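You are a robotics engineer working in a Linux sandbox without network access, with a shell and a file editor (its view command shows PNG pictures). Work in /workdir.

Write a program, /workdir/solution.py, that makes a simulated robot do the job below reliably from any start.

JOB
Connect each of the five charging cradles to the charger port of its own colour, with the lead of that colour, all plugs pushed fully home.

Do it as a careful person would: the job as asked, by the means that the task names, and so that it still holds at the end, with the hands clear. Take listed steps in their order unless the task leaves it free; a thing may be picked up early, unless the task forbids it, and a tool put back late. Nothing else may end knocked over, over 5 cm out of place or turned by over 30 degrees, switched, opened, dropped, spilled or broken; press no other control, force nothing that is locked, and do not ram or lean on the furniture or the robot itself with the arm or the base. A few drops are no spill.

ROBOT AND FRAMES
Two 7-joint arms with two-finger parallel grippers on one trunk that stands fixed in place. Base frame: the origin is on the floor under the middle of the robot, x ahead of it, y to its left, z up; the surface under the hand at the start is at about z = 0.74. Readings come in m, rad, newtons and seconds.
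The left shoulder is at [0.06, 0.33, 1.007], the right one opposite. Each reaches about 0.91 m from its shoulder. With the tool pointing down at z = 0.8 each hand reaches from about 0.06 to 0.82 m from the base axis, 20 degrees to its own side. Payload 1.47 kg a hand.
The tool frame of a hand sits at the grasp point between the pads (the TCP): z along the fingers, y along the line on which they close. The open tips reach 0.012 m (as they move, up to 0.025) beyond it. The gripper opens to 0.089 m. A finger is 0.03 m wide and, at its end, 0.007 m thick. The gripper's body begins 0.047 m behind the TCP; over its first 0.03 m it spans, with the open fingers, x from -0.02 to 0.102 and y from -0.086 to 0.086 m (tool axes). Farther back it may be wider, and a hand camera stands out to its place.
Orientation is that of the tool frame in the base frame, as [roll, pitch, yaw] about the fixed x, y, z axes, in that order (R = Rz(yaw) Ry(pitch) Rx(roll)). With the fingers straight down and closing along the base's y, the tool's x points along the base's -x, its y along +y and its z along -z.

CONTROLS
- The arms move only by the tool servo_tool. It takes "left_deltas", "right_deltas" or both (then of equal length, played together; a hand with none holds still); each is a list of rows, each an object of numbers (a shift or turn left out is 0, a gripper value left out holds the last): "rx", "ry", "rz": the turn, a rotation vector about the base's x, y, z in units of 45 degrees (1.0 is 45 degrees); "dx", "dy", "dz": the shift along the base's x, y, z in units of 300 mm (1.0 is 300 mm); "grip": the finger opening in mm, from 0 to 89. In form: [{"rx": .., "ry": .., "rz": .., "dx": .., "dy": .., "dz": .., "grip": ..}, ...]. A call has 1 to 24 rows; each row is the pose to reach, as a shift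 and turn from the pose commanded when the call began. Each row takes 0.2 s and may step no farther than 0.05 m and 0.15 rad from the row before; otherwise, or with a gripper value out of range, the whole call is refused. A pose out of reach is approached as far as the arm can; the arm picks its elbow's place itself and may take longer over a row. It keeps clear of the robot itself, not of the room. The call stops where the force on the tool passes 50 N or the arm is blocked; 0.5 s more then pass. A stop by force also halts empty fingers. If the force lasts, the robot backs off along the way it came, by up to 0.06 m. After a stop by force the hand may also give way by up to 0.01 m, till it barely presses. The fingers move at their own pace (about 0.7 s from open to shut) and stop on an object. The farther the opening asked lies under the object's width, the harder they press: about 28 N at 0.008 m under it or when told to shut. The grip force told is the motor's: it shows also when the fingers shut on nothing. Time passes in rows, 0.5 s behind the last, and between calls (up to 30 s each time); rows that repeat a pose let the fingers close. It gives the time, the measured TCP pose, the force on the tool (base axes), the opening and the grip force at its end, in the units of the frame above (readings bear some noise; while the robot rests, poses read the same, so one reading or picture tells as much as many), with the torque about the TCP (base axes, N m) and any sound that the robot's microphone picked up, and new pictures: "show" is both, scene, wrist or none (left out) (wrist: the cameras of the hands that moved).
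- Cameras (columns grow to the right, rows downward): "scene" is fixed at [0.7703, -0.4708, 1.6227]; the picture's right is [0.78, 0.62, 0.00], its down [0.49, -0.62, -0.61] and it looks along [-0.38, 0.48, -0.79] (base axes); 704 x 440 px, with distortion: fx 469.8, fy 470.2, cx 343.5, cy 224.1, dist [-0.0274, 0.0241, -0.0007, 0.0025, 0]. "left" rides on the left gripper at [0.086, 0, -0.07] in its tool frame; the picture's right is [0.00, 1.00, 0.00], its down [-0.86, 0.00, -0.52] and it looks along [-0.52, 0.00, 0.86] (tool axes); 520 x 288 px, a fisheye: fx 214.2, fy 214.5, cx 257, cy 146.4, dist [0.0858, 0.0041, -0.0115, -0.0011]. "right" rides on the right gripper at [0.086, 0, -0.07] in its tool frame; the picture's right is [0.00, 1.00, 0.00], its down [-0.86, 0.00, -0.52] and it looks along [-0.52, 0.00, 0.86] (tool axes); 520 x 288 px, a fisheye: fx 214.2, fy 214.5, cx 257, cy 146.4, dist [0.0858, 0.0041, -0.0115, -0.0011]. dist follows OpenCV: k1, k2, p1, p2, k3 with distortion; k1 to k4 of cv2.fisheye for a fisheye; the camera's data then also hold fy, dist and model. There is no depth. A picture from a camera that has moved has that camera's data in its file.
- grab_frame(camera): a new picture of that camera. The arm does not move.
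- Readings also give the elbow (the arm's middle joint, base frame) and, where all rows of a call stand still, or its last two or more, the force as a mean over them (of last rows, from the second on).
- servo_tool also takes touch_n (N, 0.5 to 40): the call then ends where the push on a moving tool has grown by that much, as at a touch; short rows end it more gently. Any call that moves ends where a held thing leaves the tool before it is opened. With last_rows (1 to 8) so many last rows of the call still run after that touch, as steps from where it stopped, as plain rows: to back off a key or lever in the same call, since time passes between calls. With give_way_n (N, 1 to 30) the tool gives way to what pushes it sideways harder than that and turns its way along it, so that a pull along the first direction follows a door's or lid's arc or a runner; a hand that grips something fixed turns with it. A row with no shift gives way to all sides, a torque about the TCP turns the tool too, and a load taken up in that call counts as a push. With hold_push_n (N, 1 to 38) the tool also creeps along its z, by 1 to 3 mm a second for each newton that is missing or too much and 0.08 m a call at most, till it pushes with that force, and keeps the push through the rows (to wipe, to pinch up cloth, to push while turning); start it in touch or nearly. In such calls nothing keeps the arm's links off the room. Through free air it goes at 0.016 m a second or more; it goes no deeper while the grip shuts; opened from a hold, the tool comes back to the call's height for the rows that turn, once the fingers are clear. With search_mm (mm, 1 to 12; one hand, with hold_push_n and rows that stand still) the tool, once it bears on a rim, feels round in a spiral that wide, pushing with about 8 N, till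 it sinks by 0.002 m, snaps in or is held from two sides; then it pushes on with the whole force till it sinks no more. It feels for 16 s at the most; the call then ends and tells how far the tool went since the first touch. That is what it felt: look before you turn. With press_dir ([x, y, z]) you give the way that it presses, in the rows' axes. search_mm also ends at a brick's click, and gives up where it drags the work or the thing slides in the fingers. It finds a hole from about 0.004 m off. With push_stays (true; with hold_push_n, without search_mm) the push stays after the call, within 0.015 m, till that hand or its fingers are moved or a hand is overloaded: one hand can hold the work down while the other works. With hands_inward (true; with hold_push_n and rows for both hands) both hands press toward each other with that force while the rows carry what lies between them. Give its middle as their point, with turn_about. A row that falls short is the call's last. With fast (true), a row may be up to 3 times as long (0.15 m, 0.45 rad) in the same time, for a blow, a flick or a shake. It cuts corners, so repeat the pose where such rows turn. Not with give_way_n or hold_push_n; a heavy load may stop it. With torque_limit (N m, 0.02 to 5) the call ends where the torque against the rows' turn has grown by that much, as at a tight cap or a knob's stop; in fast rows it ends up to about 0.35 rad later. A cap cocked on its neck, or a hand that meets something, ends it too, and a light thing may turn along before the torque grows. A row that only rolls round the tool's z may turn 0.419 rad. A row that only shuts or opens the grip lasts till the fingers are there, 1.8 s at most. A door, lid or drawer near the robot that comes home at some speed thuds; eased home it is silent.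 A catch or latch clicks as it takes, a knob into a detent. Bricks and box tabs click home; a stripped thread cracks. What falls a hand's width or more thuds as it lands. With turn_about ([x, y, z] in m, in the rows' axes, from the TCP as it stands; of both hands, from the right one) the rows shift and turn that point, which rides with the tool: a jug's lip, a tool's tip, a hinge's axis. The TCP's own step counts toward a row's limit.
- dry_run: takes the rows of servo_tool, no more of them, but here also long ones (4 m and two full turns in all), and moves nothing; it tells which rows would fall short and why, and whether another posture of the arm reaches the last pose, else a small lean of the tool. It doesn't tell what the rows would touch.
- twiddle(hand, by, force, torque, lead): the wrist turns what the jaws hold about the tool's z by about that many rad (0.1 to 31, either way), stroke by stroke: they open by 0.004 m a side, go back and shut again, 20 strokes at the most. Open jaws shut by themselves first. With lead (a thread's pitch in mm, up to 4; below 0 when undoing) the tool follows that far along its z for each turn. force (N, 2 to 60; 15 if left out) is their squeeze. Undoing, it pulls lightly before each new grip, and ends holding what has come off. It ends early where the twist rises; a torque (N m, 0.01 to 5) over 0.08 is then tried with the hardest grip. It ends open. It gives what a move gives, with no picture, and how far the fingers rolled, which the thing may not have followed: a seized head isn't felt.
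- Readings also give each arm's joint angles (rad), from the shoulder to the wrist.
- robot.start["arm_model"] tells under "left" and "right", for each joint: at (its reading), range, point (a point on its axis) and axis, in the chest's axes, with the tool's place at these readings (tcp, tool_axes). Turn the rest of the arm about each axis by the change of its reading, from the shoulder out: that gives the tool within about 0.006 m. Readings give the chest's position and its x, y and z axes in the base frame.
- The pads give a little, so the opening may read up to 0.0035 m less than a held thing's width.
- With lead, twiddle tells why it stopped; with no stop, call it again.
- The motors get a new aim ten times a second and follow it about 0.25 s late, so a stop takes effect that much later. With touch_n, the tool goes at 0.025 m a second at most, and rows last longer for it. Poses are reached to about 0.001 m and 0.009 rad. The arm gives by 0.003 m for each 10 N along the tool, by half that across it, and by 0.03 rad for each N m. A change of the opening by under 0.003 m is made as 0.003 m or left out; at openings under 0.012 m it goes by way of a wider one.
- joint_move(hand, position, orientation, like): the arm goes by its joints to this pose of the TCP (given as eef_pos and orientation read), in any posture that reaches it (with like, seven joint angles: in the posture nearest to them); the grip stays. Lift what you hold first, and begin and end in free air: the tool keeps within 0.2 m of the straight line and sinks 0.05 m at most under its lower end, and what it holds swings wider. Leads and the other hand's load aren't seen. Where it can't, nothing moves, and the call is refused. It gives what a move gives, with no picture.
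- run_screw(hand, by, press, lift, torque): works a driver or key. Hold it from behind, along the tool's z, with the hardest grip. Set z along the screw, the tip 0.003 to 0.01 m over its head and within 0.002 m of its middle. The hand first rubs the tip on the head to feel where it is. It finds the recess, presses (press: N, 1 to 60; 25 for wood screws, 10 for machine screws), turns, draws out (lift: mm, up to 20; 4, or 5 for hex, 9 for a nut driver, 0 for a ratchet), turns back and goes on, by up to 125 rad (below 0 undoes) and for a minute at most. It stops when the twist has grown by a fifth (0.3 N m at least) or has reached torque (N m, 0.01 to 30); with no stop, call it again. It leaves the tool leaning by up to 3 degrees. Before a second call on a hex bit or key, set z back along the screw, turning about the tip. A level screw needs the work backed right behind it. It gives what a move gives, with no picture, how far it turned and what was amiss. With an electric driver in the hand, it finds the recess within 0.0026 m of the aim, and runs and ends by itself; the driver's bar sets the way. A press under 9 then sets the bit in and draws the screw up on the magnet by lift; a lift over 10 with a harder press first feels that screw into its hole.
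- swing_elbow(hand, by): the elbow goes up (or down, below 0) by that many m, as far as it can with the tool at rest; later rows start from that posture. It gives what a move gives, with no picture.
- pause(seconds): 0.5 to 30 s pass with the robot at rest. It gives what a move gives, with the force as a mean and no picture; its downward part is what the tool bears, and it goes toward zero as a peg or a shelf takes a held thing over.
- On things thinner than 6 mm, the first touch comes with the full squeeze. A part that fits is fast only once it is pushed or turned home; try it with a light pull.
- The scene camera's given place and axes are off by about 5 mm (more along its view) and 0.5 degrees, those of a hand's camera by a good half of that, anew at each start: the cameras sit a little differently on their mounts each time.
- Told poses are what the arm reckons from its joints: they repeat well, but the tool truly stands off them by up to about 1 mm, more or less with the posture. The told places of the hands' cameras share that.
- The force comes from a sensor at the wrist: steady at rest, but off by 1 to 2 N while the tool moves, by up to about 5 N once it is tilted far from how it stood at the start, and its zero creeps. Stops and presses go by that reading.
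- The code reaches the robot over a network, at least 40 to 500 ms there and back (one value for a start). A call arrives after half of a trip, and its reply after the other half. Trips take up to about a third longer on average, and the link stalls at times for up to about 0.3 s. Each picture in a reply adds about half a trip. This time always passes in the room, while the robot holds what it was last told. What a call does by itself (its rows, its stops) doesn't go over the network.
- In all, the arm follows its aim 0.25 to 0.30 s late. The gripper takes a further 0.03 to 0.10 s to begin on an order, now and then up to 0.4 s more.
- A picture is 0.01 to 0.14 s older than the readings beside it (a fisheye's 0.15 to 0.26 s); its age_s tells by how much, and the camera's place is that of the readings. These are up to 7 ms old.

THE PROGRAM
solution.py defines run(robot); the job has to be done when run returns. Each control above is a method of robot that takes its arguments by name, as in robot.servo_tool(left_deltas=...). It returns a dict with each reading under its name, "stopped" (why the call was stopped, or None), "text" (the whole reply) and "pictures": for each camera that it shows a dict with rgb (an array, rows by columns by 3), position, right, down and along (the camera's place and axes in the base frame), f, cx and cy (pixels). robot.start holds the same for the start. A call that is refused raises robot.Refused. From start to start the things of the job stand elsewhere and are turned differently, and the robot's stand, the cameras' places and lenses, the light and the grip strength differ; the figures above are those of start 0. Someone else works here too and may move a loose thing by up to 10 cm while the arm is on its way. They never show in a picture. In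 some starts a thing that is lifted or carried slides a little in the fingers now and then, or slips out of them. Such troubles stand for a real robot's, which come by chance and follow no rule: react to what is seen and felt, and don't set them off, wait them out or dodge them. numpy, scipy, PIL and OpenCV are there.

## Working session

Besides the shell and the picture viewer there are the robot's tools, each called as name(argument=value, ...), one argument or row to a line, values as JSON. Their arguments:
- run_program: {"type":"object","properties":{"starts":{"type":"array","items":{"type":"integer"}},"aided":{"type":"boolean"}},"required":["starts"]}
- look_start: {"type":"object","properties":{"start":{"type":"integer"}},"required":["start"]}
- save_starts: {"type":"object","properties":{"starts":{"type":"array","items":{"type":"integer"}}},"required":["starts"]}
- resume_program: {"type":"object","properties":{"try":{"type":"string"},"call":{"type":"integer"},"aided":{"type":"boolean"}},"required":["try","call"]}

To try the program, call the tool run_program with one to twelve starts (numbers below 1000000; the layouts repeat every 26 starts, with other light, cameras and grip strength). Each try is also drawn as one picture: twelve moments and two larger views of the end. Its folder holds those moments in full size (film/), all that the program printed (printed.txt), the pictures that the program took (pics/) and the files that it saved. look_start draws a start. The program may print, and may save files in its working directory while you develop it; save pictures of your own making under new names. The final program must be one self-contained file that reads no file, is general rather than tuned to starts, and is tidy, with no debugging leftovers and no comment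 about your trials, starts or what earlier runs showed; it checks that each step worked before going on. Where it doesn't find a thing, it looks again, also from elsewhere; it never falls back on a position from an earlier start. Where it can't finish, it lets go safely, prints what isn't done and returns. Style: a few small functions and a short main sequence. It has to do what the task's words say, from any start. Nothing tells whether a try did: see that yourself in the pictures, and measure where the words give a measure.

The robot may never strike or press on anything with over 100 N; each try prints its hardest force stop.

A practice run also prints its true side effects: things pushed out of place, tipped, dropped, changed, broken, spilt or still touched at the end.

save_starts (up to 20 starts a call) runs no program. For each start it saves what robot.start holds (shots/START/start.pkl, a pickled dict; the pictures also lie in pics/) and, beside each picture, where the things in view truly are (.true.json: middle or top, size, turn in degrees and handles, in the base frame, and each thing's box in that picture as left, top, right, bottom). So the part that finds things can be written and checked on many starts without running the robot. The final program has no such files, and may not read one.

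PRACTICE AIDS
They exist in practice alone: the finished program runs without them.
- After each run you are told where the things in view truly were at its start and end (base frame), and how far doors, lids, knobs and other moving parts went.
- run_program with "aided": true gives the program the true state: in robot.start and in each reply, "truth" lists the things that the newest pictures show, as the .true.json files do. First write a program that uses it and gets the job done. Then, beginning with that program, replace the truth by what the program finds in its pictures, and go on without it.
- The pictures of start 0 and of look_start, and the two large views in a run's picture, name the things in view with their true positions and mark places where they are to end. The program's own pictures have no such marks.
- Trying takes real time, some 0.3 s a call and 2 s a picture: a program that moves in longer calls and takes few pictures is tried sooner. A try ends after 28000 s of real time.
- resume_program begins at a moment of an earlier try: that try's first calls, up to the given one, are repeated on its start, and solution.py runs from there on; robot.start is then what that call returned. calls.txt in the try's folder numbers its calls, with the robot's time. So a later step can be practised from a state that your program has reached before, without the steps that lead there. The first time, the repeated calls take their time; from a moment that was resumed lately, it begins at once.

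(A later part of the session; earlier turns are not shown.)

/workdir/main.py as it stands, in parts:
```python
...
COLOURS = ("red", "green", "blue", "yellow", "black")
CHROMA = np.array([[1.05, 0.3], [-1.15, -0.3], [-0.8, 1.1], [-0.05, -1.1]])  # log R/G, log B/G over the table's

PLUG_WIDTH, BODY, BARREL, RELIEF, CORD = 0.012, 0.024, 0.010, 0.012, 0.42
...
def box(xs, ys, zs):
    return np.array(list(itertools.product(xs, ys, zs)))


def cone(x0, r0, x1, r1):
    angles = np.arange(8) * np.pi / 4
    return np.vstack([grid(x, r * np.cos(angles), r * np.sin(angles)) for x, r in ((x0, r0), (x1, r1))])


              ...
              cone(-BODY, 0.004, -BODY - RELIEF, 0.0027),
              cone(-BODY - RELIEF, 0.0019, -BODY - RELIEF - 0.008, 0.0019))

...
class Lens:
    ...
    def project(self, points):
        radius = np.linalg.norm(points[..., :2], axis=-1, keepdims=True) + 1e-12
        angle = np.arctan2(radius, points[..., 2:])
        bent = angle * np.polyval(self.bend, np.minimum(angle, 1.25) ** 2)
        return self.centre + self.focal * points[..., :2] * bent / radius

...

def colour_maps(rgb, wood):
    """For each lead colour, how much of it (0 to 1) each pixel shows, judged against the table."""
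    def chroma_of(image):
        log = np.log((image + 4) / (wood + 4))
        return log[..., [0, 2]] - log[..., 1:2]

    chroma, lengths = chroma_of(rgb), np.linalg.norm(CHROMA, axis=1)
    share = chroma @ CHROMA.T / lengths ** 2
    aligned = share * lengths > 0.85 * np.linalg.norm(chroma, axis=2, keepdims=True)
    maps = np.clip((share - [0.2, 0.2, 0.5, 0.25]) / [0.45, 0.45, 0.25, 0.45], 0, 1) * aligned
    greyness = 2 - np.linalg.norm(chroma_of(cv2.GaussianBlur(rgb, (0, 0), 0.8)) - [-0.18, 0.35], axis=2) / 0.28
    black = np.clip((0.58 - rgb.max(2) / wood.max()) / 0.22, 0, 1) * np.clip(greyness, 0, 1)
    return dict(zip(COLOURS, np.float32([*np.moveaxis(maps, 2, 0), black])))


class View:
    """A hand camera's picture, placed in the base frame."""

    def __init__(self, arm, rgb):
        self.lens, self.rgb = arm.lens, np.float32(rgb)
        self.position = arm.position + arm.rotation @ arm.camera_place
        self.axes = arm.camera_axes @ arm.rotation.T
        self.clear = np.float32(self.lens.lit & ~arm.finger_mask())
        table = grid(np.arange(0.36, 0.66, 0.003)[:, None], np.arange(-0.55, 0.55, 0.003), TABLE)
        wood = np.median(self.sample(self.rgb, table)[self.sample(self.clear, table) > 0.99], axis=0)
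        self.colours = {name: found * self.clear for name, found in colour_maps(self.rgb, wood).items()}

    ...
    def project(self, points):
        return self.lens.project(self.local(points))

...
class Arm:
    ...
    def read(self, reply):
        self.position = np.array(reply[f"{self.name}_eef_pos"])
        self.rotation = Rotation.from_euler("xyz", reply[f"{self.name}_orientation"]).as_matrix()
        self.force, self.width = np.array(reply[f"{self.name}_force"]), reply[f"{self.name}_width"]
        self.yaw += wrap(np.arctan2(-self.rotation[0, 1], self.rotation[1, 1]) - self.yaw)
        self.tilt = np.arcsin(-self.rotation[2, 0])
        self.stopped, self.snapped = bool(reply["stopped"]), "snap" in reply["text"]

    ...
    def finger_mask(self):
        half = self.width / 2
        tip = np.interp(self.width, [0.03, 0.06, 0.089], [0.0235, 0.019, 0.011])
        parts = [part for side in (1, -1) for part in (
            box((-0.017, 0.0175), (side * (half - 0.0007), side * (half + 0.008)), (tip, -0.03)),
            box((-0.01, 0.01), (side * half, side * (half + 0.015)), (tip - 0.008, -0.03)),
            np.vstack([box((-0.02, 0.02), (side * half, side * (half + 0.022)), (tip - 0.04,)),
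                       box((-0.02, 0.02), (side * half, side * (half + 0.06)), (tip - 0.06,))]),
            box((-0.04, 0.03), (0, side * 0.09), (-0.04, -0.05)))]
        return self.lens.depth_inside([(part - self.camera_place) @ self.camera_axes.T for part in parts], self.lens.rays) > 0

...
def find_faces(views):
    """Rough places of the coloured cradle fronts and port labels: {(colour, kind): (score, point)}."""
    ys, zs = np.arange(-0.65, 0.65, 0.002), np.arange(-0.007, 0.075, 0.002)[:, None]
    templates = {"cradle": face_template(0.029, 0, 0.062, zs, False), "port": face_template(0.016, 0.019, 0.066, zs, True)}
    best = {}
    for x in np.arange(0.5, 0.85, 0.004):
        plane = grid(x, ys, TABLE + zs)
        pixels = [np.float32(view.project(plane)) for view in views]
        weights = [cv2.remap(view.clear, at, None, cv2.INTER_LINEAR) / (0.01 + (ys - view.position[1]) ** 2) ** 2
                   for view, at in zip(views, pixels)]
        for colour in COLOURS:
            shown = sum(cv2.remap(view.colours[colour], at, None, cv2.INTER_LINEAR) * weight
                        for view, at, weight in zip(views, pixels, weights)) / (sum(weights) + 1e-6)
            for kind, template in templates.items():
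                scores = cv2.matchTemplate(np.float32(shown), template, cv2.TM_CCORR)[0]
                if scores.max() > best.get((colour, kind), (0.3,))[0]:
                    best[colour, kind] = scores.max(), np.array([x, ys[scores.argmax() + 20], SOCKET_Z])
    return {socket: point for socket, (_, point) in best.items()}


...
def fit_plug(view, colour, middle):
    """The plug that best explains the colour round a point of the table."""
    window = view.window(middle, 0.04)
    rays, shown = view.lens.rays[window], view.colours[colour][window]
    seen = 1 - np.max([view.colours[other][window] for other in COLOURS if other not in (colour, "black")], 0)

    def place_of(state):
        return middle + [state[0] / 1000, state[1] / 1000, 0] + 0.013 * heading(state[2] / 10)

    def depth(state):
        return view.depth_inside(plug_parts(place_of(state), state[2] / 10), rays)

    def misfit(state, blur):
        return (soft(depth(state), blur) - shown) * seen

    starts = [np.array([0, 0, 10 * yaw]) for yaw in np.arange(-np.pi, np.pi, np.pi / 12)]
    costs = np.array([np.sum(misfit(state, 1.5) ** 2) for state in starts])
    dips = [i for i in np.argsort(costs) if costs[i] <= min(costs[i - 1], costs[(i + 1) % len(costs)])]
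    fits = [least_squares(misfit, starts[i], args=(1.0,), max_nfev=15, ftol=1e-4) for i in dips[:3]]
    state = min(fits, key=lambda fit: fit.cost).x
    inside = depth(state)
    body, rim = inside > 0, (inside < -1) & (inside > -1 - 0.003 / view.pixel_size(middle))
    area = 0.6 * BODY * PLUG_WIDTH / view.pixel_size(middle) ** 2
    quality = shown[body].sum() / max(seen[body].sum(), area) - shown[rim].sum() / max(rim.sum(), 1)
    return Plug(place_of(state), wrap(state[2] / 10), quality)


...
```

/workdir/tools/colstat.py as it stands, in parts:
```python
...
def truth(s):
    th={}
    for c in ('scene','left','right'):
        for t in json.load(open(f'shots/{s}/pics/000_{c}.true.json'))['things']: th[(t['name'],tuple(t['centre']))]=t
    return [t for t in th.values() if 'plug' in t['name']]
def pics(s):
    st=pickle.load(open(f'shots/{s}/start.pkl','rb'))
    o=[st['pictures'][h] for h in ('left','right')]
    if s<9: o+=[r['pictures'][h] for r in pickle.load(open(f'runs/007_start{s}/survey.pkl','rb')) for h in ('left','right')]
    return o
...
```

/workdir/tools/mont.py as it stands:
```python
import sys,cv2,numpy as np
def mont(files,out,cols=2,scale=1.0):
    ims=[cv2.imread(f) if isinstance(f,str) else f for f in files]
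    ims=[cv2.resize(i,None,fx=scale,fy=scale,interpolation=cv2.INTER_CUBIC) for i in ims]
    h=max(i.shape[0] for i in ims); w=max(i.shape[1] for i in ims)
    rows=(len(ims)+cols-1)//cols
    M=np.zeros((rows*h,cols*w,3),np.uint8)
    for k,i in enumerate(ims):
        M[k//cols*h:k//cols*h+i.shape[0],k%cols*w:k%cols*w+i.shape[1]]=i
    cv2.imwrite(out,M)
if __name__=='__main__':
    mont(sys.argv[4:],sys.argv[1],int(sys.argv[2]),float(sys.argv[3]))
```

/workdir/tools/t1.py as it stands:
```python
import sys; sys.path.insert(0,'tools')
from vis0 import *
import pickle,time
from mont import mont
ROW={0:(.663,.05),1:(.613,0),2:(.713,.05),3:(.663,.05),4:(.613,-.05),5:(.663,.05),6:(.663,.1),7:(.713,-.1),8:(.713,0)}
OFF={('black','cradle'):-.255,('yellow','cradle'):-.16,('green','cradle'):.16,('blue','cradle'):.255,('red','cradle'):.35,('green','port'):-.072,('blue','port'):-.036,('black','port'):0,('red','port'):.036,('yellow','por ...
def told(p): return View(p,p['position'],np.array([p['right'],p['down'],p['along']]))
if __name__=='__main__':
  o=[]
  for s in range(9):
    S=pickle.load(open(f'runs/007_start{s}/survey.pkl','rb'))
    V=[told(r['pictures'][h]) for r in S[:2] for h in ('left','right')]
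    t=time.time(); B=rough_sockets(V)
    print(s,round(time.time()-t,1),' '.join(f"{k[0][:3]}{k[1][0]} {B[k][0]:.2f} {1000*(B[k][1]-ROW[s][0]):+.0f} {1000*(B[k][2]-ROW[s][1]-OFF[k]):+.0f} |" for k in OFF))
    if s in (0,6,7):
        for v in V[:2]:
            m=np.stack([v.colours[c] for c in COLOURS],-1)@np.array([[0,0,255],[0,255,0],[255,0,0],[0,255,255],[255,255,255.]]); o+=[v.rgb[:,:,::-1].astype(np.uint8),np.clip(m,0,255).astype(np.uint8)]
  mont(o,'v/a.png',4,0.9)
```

View /workdir/v/a.png

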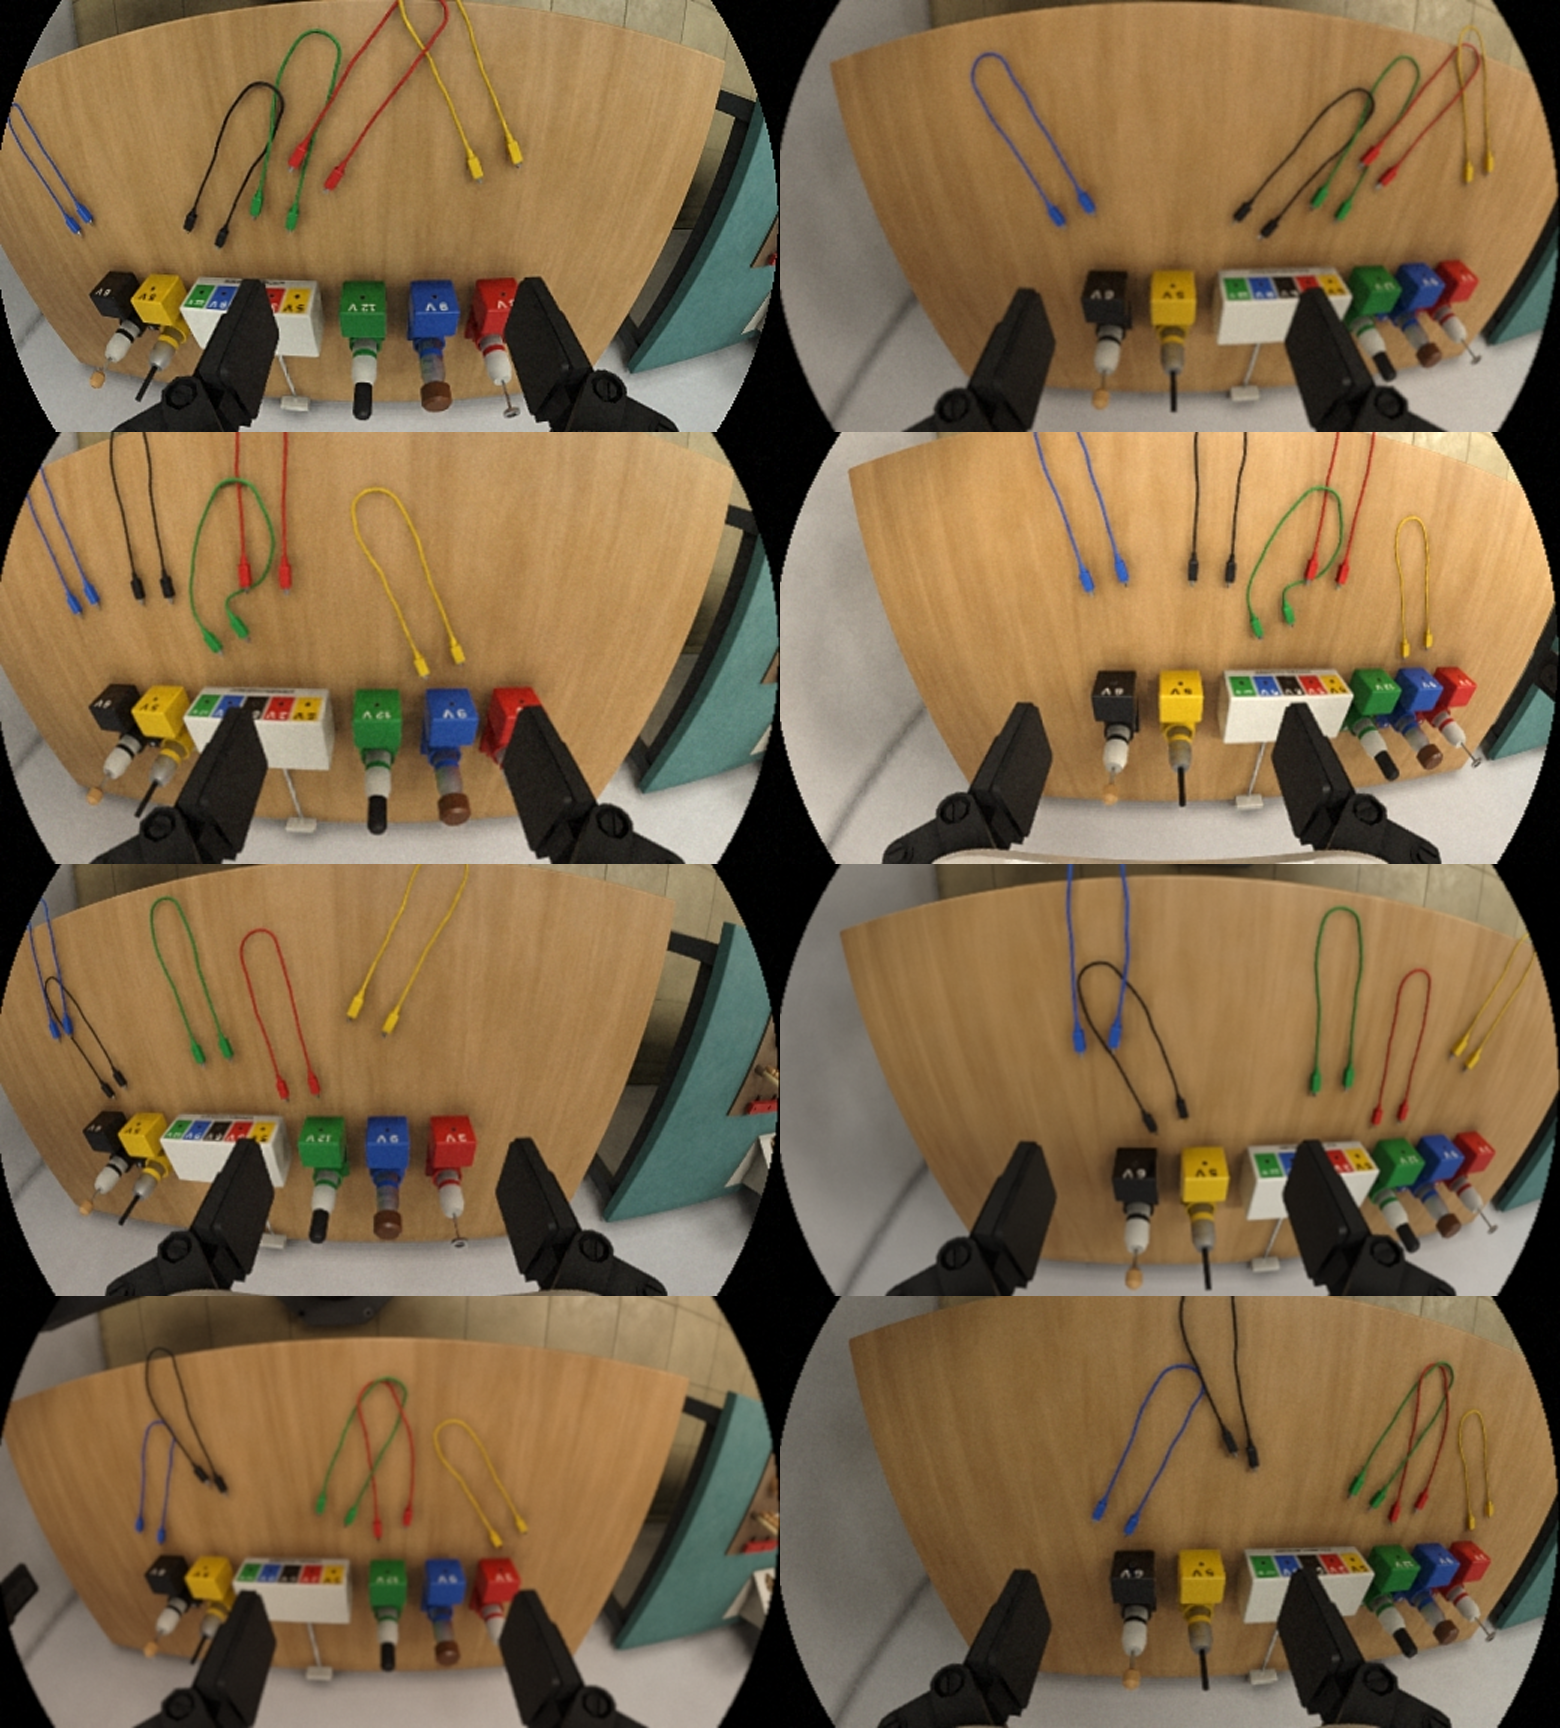

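```bash
cd /workdir; cat > tools/t4.py <<'E'
import sys; sys.path.insert(0,'tools')
from colstat import *
S=collections.defaultdict(list)
for s in range(26):
    for p in pics(s):
        im=p['rgb'].astype(np.float32)
        G=np.stack(np.broadcast_arrays(np.arange(0.38,0.6,0.004)[:,None],np.arange(-0.4,0.45,0.004)[None],0.74),-1)
        uv=project(p,G).reshape(-1,2); ok=(uv[:,0]>40)&(uv[:,0]<480)&(uv[:,1]>0)&(uv[:,1]<155)
        px=im[uv[ok,1].astype(int),uv[ok,0].astype(int)]; wood=np.median(px,0)
        S['wood']+=list(px[::40]/wood)
        for t in truth(s):
            X=np.array(t['centre'])+[0,0,0.003]; u=project(p,X)
            if 60<u[0]<460 and 3<u[1]<155 and np.linalg.norm(X-p['position'])<0.27:
                c,r=int(round(u[0])),int(round(u[1])); S[t['name']].append(im[r-1:r+2,c-1:c+2].mean((0,1))/wood)
for k,v in S.items(): print(k,len(v)); print(np.round(np.percentile(v,[5,25,50,75,95],axis=0).T,2))
E
python tools/t4.py
```

```text
wood 22861
[[0.66 0.93 1.   1.05 1.13]
 [0.67 0.93 1.   1.06 1.16]
 [0.62 0.9  1.   1.09 1.24]]
red plug 37
[[0.88 1.02 1.08 1.15 1.3 ]
 [0.29 0.33 0.34 0.38 0.46]
 [0.38 0.44 0.47 0.51 0.64]]
green plug 22
[[0.23 0.25 0.26 0.29 0.38]
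 [0.76 0.94 1.01 1.08 1.17]
 [0.57 0.66 0.73 0.81 0.88]]
blue plug 28
[[0.23 0.24 0.26 0.27 0.31]
 [0.55 0.6  0.65 0.68 0.76]
 [1.86 1.98 2.11 2.21 2.43]]
black plug 18
[[0.16 0.22 0.24 0.28 0.3 ]
 [0.18 0.26 0.29 0.34 0.36]
 [0.26 0.37 0.43 0.5  0.54]]
yellow plug 47
[[1.16 1.26 1.31 1.36 1.43]
 [1.2  1.32 1.4  1.44 1.54]
 [0.32 0.35 0.38 0.42 0.5 ]]
```

```bash
cd /workdir; python - <<'E'
s=open('main.py').read()
a=s.index('def colour_maps'); b=s.index('class View')
s=s[:a]+'''def colour_maps(ratio):
    """For each lead colour, how much of it (0 to 1) each pixel shows; ratio is the picture over the table's colour."""
    maps = []
    for tint in TINTS:
        mix = np.array([tint, np.ones(3)])
        parts = ratio @ np.linalg.pinv(mix)
        share, light = parts[..., 0], parts.sum(2)
        fits = np.linalg.norm(ratio - parts @ mix, axis=2) < 0.04 + 0.2 * share
        maps.append(np.clip((share - 0.15) / 0.5, 0, 1) * fits * (light > 0.42) * (light < 1.45))
    maps[3] *= ratio[..., 1] > 0.8
    coloured = cv2.dilate(np.max(maps, 0), np.ones((3, 3)))
    maps.append(np.clip((0.66 - ratio[..., 0]) / 0.28, 0, 1) * np.clip(1 - 4 * coloured, 0, 1))
    return dict(zip(COLOURS, np.float32(maps)))


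'''+s[b:]
s=s.replace('''CHROMA = np.array([[1.05, 0.3], [-1.15, -0.3], [-0.8, 1.1], [-0.05, -1.1]])  # log R/G, log B/G over the table's''','''TINTS = ((1.08, 0.34, 0.47), (0.26, 1.01, 0.73), (0.26, 0.65, 2.11), (1.31, 1.4, 0.38))  # RGB over the table's''')
s=s.replace("colour_maps(self.rgb, wood)","colour_maps(self.rgb / wood)")
s=s.replace("box((-0.04, 0.03), (0, side * 0.09), (-0.04, -0.05)))]","box((-0.025, 0.02), (0, side * 0.09), (-0.046, -0.05)))]")
s=s.replace("cone(-BODY - RELIEF, 0.0019, -BODY - RELIEF - 0.008, 0.0019)","cone(-BODY - RELIEF, 0.0019, -BODY - RELIEF - 0.012, 0.0019)")
open('main.py','w').write(s)
E
python tools/t3.py
```

```text
0 left [ 0.5  0.2 -0.2] 2.9 0 right [-0.1  1.   0.2] 2.5 yaw 0.2 +5,+1 +5,+0 +4,+2 +3,+1 +3,+0 +4,+0 +4,+0 +4,+0 +4,+0 +4,+0
      1 ['yellow [2. 4.] 9 q0.60 [0.49 0.35]', 'yellow [2. 5.] 10 q0.52 [0.47 0.39]']
      3 ['green [-0.  3.] 9 q0.66 [0.54 0.09]', 'green [0. 4.] 9 q0.63 [0.56 0.13]']
1 left [ 0.6  0.8 -0.2] 2.4 1 right [-0.1 -0.5  0.3] 2.7 yaw -0.6 +0,-3 +1,+2 +4,+2 +5,+1 +6,+0 +2,+2 +2,+0 +3,+0 +3,+0 +3,+0
      0 ['red [ 3. -0.] 4 q0.68 [0.46 0.06]', 'red [ 3. -0.] 4 q0.63 [0.45 0.01]']
      1 ['black [3. 4.] 1 q0.79 [ 0.46 -0.14]', 'black [4. 2.] 1 q0.70 [ 0.46 -0.1 ]']
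      2 ['red [4. 1.] 4 q0.83 [0.45 0.01]', 'red [4. 2.] 4 q0.76 [0.46 0.06]', 'green [ 3. -1.] -0 q0.75 [ 0.54 -0.05]', 'blue [ 3. -2.] -2 q0.87 [ 0.46 -0.24]', 'blue [ 3. -1.] -1 q0.84 [ 0.47 -0.28]', 'black [ 6. -0.] 1 q0.77 [ 0.46 -0.1 ]', 'black [ 6. -0.] 1 q0.77 [ 0.46 -0.15]']
      3 ['black [5. 1.] 1 q0.77 [ 0.46 -0.15]', 'black [6. 0.] 1 q0.67 [ 0.46 -0.1 ]']
2 left [-0.5  0.6 -0.3] 2.5 2 right [-0.2 -0.7 -1.7] 2.5 yaw -0.4 -0,+1 +1,-2 +3,+2 +4,+1 +4,+0 +1,+0 +1,+0 +2,+0 +2,+0 +2,+0
      0 ['green [-2.  1.] -11 q0.69 [0.61 0.07]', 'green [-2.  1.] -9 q0.66 [0.6  0.03]', 'black [-7.  1.] -2 q0.83 [ 0.58 -0.11]', 'black [-7.  1.] -1 q0.81 [ 0.62 -0.08]']
      1 ['red [3. 1.] 0 q0.68 [0.67 0.18]', 'red [4. 2.] 0 q0.66 [0.67 0.23]', 'green [-0. -0.] -9 q0.69 [0.6  0.03]', 'yellow [1. 6.] 11 q0.55 [0.61 0.37]', 'yellow [0. 7.] 13 q0.51 [0.61 0.42]', 'black [-5.  1.] -1 q0.89 [ 0.62 -0.08]', 'black [-5.  2.] -2 q0.87 [ 0.58 -0.11]']
      2 ['red [-5. -1.] 0 q0.70 [0.67 0.18]']
3 left [-0.6 -0.3 -0.5] 2.6 3 right [-1.1  0.   0.6] 2.0 yaw 0.0 +1,+1 +1,+0 +1,+2 +1,+1 +1,-2 +1,+0 +1,+0 +1,+0 +1,+0 +1,+0
      0 ['green [-1.  0.] -9 q0.75 [0.55 0.03]', 'green [1. 0.] -9 q0.66 [0.55 0.08]']
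      1 ['green [ 2. -0.] -9 q0.59 [0.55 0.08]', 'yellow [-1.  5.] 9 q0.66 [0.51 0.31]']
      3 ['blue [ 4. -2.] -1 q0.77 [ 0.5  -0.27]']
4 left [ 0.2  0.7 -0.4] 2.7 4 right [-0.6  0.2 -0.5] 2.2 yaw -0.6 +0,-1 +1,+0 +5,+0 +6,+3 +7,+0 +2,+0 +3,+0 +3,+0 +4,+0 +4,+0
      3 ['blue [-8. -0.] -3 q0.60 [ 0.6  -0.45]', 'black [ 3. -4.] -9 q0.53 [ 0.42 -0.12]']
5 left [-1.3  0.6 -0. ] 2.6 5 right [-0.3  0.5 -0.5] 2.3 yaw 0.0 +1,+1 +1,+0 +1,+0 +1,-1 +1,-4 +1,+0 +1,+0 +1,+0 +1,-2 +1,-2
      0 ['green [-0. -0.] -11 q0.71 [0.62 0.12]']
      1 ['yellow [2. 4.] 7 q0.65 [0.58 0.36]', 'black [-2.  3.] -4 q0.87 [ 0.59 -0.12]', 'black [-1.  3.] -4 q0.87 [ 0.6  -0.17]']
      2 ['green [-1.  2.] -173 q0.70 [0.62 0.12]', 'black [-3.  1.] -1 q0.73 [ 0.59 -0.13]']
      3 ['green [2. 6.] 11 q0.52 [0.62 0.12]']
6 left [0.9 0.2 0.1] 2.9 6 right [-1.2 -0.2  0.8] 2.3 yaw -0.0 +1,-1 +1,-2 +1,+2 +1,+1 +1,+0 +1,+0 +1,+0 +1,+0 +1,+0 +1,+0
      0 ['red [4. 0.] 4 q0.64 [0.55 0.26]']
      1 ['red [4. 1.] 4 q0.76 [0.55 0.21]', 'red [4. 1.] 4 q0.75 [0.55 0.26]', 'yellow [-1.  7.] 11 q0.67 [0.48 0.38]', 'yellow [2. 5.] 11 q0.61 [0.47 0.34]', 'black [-3.  3.] -0 q0.90 [ 0.55 -0.09]', 'black [-3.  3.] 0 q0.85 [ 0.57 -0.05]']
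      2 ['green [3. 3.] 5 q0.61 [0.58 0.03]', 'green [3. 4.] 6 q0.59 [0.59 0.08]', 'blue [3. 2.] 1 q0.78 [ 0.66 -0.25]']
      3 ['green [2. 4.] 8 q0.62 [0.58 0.03]', 'green [3. 5.] 15 q0.52 [0.59 0.08]', 'blue [4. 1.] 1 q0.68 [ 0.66 -0.25]']
7 left [0.6 0.2 0.5] 2.7 7 right [-1.1  0.4  0.3] 2.8 yaw -0.8 -5,+1 -4,+0 +0,+0 +2,+1 +3,+0 -3,+0 -2,-2 -5,-238 -1,-2 -1,+0
      0 ['yellow [-2.  1.] 180 q0.68 [0.5 0.2]', 'yellow [4. 0.] -4 q0.66 [0.51 0.15]', 'black [-351.  555.] -88 q0.76 [0.36 0.36]', 'black [-340.  459.] 89 q0.56 [0.35 0.26]']
      1 ['red [-8.  1.] -1 q0.67 [0.63 0.  ]', 'yellow [3. 0.] -4 q0.67 [0.51 0.15]', 'yellow [3. 1.] -4 q0.59 [0.51 0.2 ]', 'black [ 29. 315.] 106 q0.50 [0.7  0.08]']
      2 ['red [-5. -2.] 3 q0.76 [ 0.63 -0.  ]', 'red [-5. -2.] 4 q0.70 [0.65 0.05]', 'blue [-4. -1.] 0 q0.75 [ 0.63 -0.32]', 'black [-9. -1.] -176 q0.78 [ 0.62 -0.28]', 'black [-7. -1.] 7 q0.71 [ 0.63 -0.23]']
      3 ['red [-5. -0.] 4 q0.71 [0.63 0.  ]', 'red [1. 1.] 13 q0.65 [0.65 0.05]', 'yellow [-1.  5.] 15 q0.53 [0.5  0.16]', 'black [-5.  1.] 0 q0.86 [ 0.63 -0.28]', 'black [-2.  1.] -176 q0.71 [ 0.63 -0.23]']
8 left [-1.1  0.5 -0.7] 2.4 8 right [0.5 0.7 0.5] 2.7 yaw 0.5 +4,-3 +3,+0 +1,+0 -0,+1 -1,+0 +3,+0 +2,+0 +2,-2 +2,+0 +1,+0
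      0 ['red [-6. -2.] -0 q0.83 [0.58 0.12]', 'red [-6. -2.] 0 q0.78 [0.59 0.17]', 'yellow [-6.  0.] 1 q0.80 [0.54 0.26]', 'yellow [-5.  1.] 1 q0.79 [0.51 0.3 ]', 'black [-3.  2.] -1 q0.74 [ 0.56 -0.05]', 'black [-4.  3.] -1 q0.72 [ 0.59 -0.09]']
      2 ['red [4. 2.] 13 q0.65 [0.59 0.12]']
      3 ['red [4. 1.] 13 q0.65 [0.59 0.12]']
114 [ 0.   -0.5   0.24  0.27  0.76] [0.   2.33 1.39 3.66 0.09] 0.5483538755556432
127 [ 1.   -0.04  0.94  1.33  0.78] [0.   2.07 1.75 4.54 0.11] 0.5173500947686224
```

View /workdir/v/a.png

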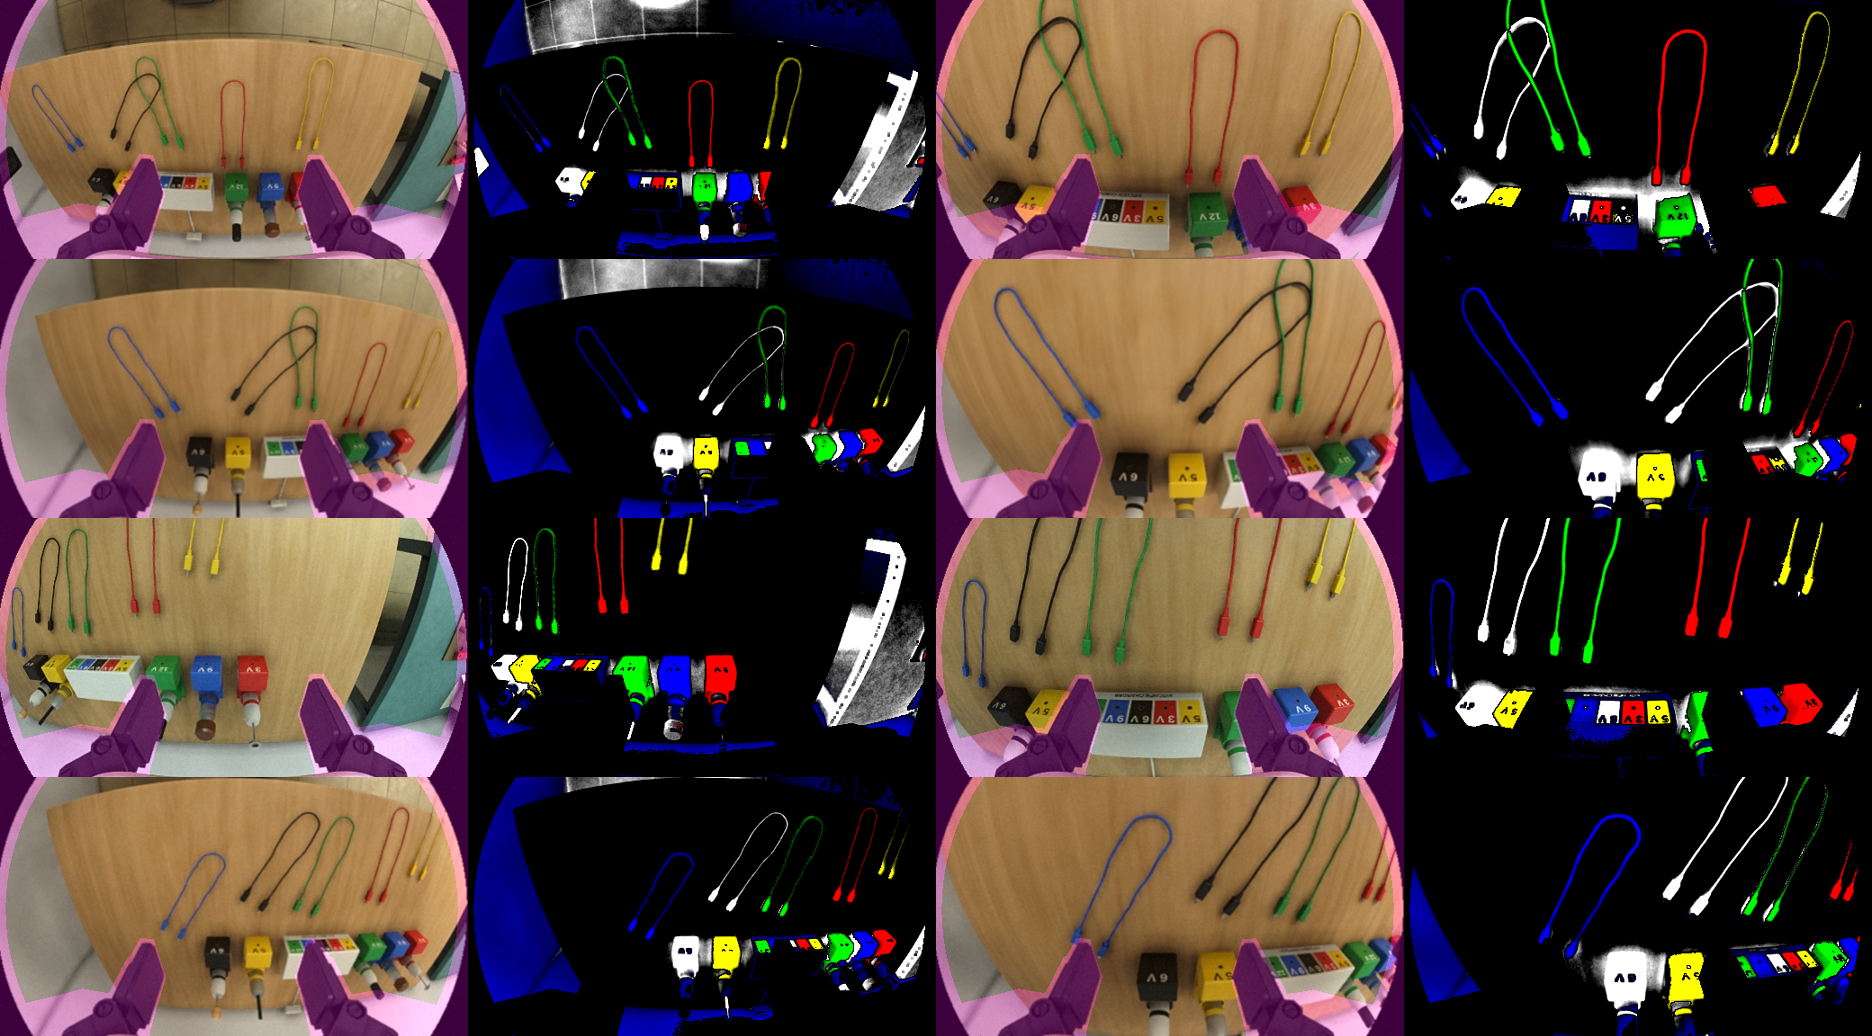

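```bash
cd /workdir; python - <<'E'
s=open('main.py').read()
a=s.index('def colour_maps'); b=s.index('class View')
s=s[:a]+'''def ramp(values, low, high):
    return np.clip((values - low) / (high - low), 0, 1)


def colour_maps(ratio):
    """For each lead colour, how much of it (0 to 1) each pixel shows; ratio is the picture over the table's colour."""
    maps, errors = [], []
    for tint in TINTS:
        mix = np.array([tint, np.ones(3)])
        parts = np.maximum(ratio @ np.linalg.pinv(mix), [0, -0.3])
        light = parts.sum(2)
        errors.append(np.linalg.norm(ratio - parts @ mix, axis=2))
        maps.append(ramp(parts[..., 0] / np.maximum(light, 0.6), 0.15, 0.85) * ramp(light, 0.35, 0.5))
    maps = np.array(maps) * (errors == np.min(errors, 0))
    maps[3] *= ramp(ratio[..., 1], 0.55, 0.8)
    brightness = np.float32((ratio * [1, 1, 0.6]).max(2))
    around = np.clip(cv2.morphologyEx(cv2.blur(brightness, (5, 5)), cv2.MORPH_CLOSE, np.ones((27, 27))), 0.55, 1)
    black = ramp(brightness / around, 0.78, 0.36) * ramp(cv2.dilate(maps.max(0), np.ones((3, 3))), 0.4, 0.1)
    return dict(zip(COLOURS, np.float32([*maps, black])))


'''+s[b:]
s=s.replace("shown = sum(cv2.remap(view.colours[colour], at, None, cv2.INTER_LINEAR) * weight","shown = sum(ramp(cv2.remap(view.colours[colour], at, None, cv2.INTER_LINEAR), 0.45, 0.8) * weight")
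s=s.replace("rays, shown = view.lens.rays[window], view.colours[colour][window]","rays, shown = view.lens.rays[window], ramp(view.colours[colour][window], 0, 0.8)")
open('main.py','w').write(s)
E
python tools/t3.py
```

```text
0 left [ 0.5  0.2 -0.2] 3.0 0 right [-0.1  1.   0.2] 2.3 yaw 0.5 +7,-1 +6,+0 +4,+2 +3,+1 +2,-4 +6,+0 +5,+0 +5,+0 +5,+0 +5,+0
      1 ['yellow [1. 4.] 9 q0.61 [0.49 0.34]', 'yellow [1. 4.] 10 q0.54 [0.47 0.39]']
      3 ['green [-0.  2.] 9 q0.67 [0.54 0.09]', 'green [0. 3.] 9 q0.65 [0.56 0.13]']
1 left [ 0.6  0.8 -0.2] 2.6 1 right [-0.1 -0.5  0.3] 3.1 yaw 0.1 +4,+1 +4,+2 +3,+0 +3,+1 +2,+0 +3,+2 +3,+2 +3,+0 +3,+0 +3,+0
      0 ['red [ 3. -0.] 4 q0.68 [0.46 0.06]']
      1 ['black [4. 4.] 1 q0.77 [ 0.46 -0.14]', 'black [4. 2.] 1 q0.70 [ 0.46 -0.1 ]']
      2 ['red [ 4. -0.] 4 q0.84 [0.45 0.01]', 'blue [ 3. -2.] -1 q0.89 [ 0.46 -0.24]', 'blue [ 3. -1.] -1 q0.86 [ 0.47 -0.28]', 'black [ 6. -0.] 1 q0.82 [ 0.46 -0.1 ]', 'black [ 6. -0.] 1 q0.82 [ 0.46 -0.15]']
      3 ['red [4. 0.] 4 q0.80 [0.45 0.01]', 'red [4. 1.] 4 q0.73 [0.46 0.06]', 'black [6. 0.] 1 q0.77 [ 0.46 -0.15]', 'black [6. 0.] 1 q0.76 [ 0.46 -0.1 ]']
2 left [-0.5  0.6 -0.3] 2.8 2 right [-0.2 -0.7 -1.7] 3.2 yaw 0.0 +3,-1 +3,-2 +3,+0 +3,+1 +3,-2 +3,+0 +3,+0 +3,+0 +3,+0 +3,+0
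      0 ['green [-3.  2.] -2 q0.83 [0.61 0.07]', 'green [-4.  2.] -1 q0.80 [0.6  0.03]', 'black [-7.  2.] -1 q0.90 [ 0.58 -0.11]', 'black [-8.  1.] -1 q0.87 [ 0.62 -0.08]']
      1 ['red [-3.  0.] -177 q0.73 [0.67 0.22]', 'red [4. 1.] 0 q0.72 [0.67 0.18]', 'yellow [-2.  5.] 12 q0.55 [0.61 0.42]', 'black [-6.  1.] -1 q0.88 [ 0.62 -0.08]', 'black [-6.  3.] -1 q0.87 [ 0.58 -0.11]']
      3 ['blue [-4.  1.] -2 q0.85 [ 0.63 -0.3 ]']
3 left [-0.6 -0.3 -0.5] 2.6 3 right [-1.1  0.   0.6] 2.6 yaw 0.2 +2,-1 +2,+0 +1,+0 +0,+1 -0,-2 +2,+0 +1,+0 +1,+0 +1,+0 +1,+0
      0 ['green [0. 1.] -9 q0.74 [0.55 0.03]']
      1 ['green [ 2. -0.] -9 q0.61 [0.55 0.08]']
      3 ['green [-1.  2.] 8 q0.61 [0.54 0.08]', 'blue [ 4. -1.] -1 q0.80 [ 0.5  -0.26]']
4 left [ 0.2  0.7 -0.4] 2.4 4 right [-0.6  0.2 -0.5] 2.5 yaw -0.0 +3,-1 +3,+0 +3,+0 +3,+1 +3,+0 +3,+0 +3,+0 +3,+0 +3,+0 +3,+0
      0 ['yellow [-3. -0.] 2 q0.75 [0.51 0.23]']
      3 ['blue [-7.  1.] -3 q0.67 [ 0.6  -0.45]', 'black [ 4. -5.] -11 q0.60 [ 0.42 -0.12]']
5 left [-1.3  0.6 -0. ] 2.3 5 right [-0.3  0.5 -0.5] 2.7 yaw 0.1 +2,-1 +1,+0 +1,-2 +1,-1 +1,-4 +1,+0 +1,+0 +1,+0 +1,-2 +1,-2
      0 ['yellow [-4. -1.] -5 q0.73 [0.57 0.36]']
      1 ['yellow [1. 3.] 6 q0.65 [0.57 0.36]', 'black [-2.  4.] -4 q0.88 [ 0.6  -0.17]', 'black [-2.  4.] -3 q0.87 [ 0.59 -0.12]']
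      2 ['black [-4.  1.] -0 q0.82 [ 0.59 -0.13]', 'black [-3. -0.] -1 q0.82 [ 0.6  -0.17]']
      3 ['green [1. 5.] 9 q0.56 [0.62 0.12]', 'black [ 79. 225.] 5 q0.51 [0.62 0.11]']
6 left [0.9 0.2 0.1] 2.8 6 right [-1.2 -0.2  0.8] 2.6 yaw -0.3 +2,-1 +3,-4 +4,+2 +5,+1 +5,+2 +3,+0 +3,+0 +3,+0 +4,+0 +4,+0
      1 ['red [4. 1.] 4 q0.79 [0.55 0.21]', 'red [4. 1.] 4 q0.78 [0.55 0.26]', 'yellow [0. 4.] 11 q0.75 [0.48 0.38]', 'yellow [2. 4.] 11 q0.65 [0.47 0.33]', 'black [-3.  3.] -0 q0.86 [ 0.55 -0.09]', 'black [-3.  3.] 0 q0.81 [ 0.57 -0.05]']
      2 ['green [3. 3.] 6 q0.64 [0.59 0.08]']
      3 ['green [3. 5.] 15 q0.56 [0.59 0.08]', 'green [4. 4.] 15 q0.51 [0.58 0.03]']
7 left [0.6 0.2 0.5] 2.5 7 right [-1.1  0.4  0.3] 2.4 yaw -0.6 -2,+1 -1,+0 +2,+2 +3,+1 +4,+0 -1,+0 -0,-2 -2,-238 +1,+0 +1,+0
      0 ['black [-351.  560.] -87 q0.72 [0.36 0.36]', 'black [-351.  552.] 91 q0.65 [0.35 0.36]', 'black [-340.  471.] 92 q0.59 [0.36 0.28]', 'black [-340.  459.] 89 q0.53 [0.35 0.26]']
      1 ['red [-9.  1.] -1 q0.64 [0.63 0.  ]', 'yellow [3. 0.] -4 q0.63 [0.51 0.15]']
      2 ['red [-6. -2.] 2 q0.85 [ 0.63 -0.  ]', 'red [-5. -3.] 3 q0.82 [0.65 0.05]', 'green [-4. -1.] 7 q0.59 [ 0.63 -0.14]', 'blue [-3. -1.] -0 q0.85 [ 0.62 -0.37]', 'blue [-4. -1.] -1 q0.84 [ 0.63 -0.32]', 'black [-9. -2.] -174 q0.72 [ 0.63 -0.23]', 'black [-9. -1.] 7 q0.70 [ 0.62 -0.28]']
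      3 ['red [-7. -1.] 4 q0.71 [0.63 0.  ]', 'red [-4. -2.] -178 q0.69 [0.65 0.05]', 'yellow [-2.  2.] 12 q0.59 [0.5  0.15]', 'black [-5.  1.] 0 q0.85 [ 0.63 -0.28]', 'black [-4.  0.] 180 q0.76 [ 0.63 -0.23]']
8 left [-1.1  0.5 -0.7] 2.4 8 right [0.5 0.7 0.5] 2.6 yaw 0.3 +4,-3 +3,-2 +2,+0 +1,+3 +1,+0 +3,+0 +3,+0 +3,+0 +2,+0 +2,-2
      0 ['red [-6. -2.] -1 q0.86 [0.58 0.12]', 'red [-6. -3.] -0 q0.84 [0.59 0.17]', 'green [-5. -2.] -0 q0.79 [0.61 0.01]', 'green [-4. -2.] 0 q0.77 [0.62 0.06]', 'yellow [-7.  0.] 2 q0.76 [0.54 0.26]', 'yellow [-6.  0.] 2 q0.73 [0.51 0.3 ]', 'black [-3.  2.] -1 q0.86 [ 0.56 -0.05]', 'black [-4.  3.] -1 q0.83 [ 0.59 -0.09]']
      2 ['red [4. 2.] 13 q0.68 [0.59 0.12]', 'green [1. 2.] 8 q0.60 [0.63 0.06]']
      3 ['red [4. 1.] 13 q0.68 [0.59 0.12]', 'green [1. 2.] 8 q0.62 [0.63 0.06]']
117 [ 0.   -0.88  0.1   0.62  0.81] [0.   2.37 1.33 2.95 0.08] 0.5820073791452356
128 [ 1.   -0.2   0.82  1.34  0.8 ] [0.   2.16 1.61 4.38 0.11] 0.5058486479244152
```

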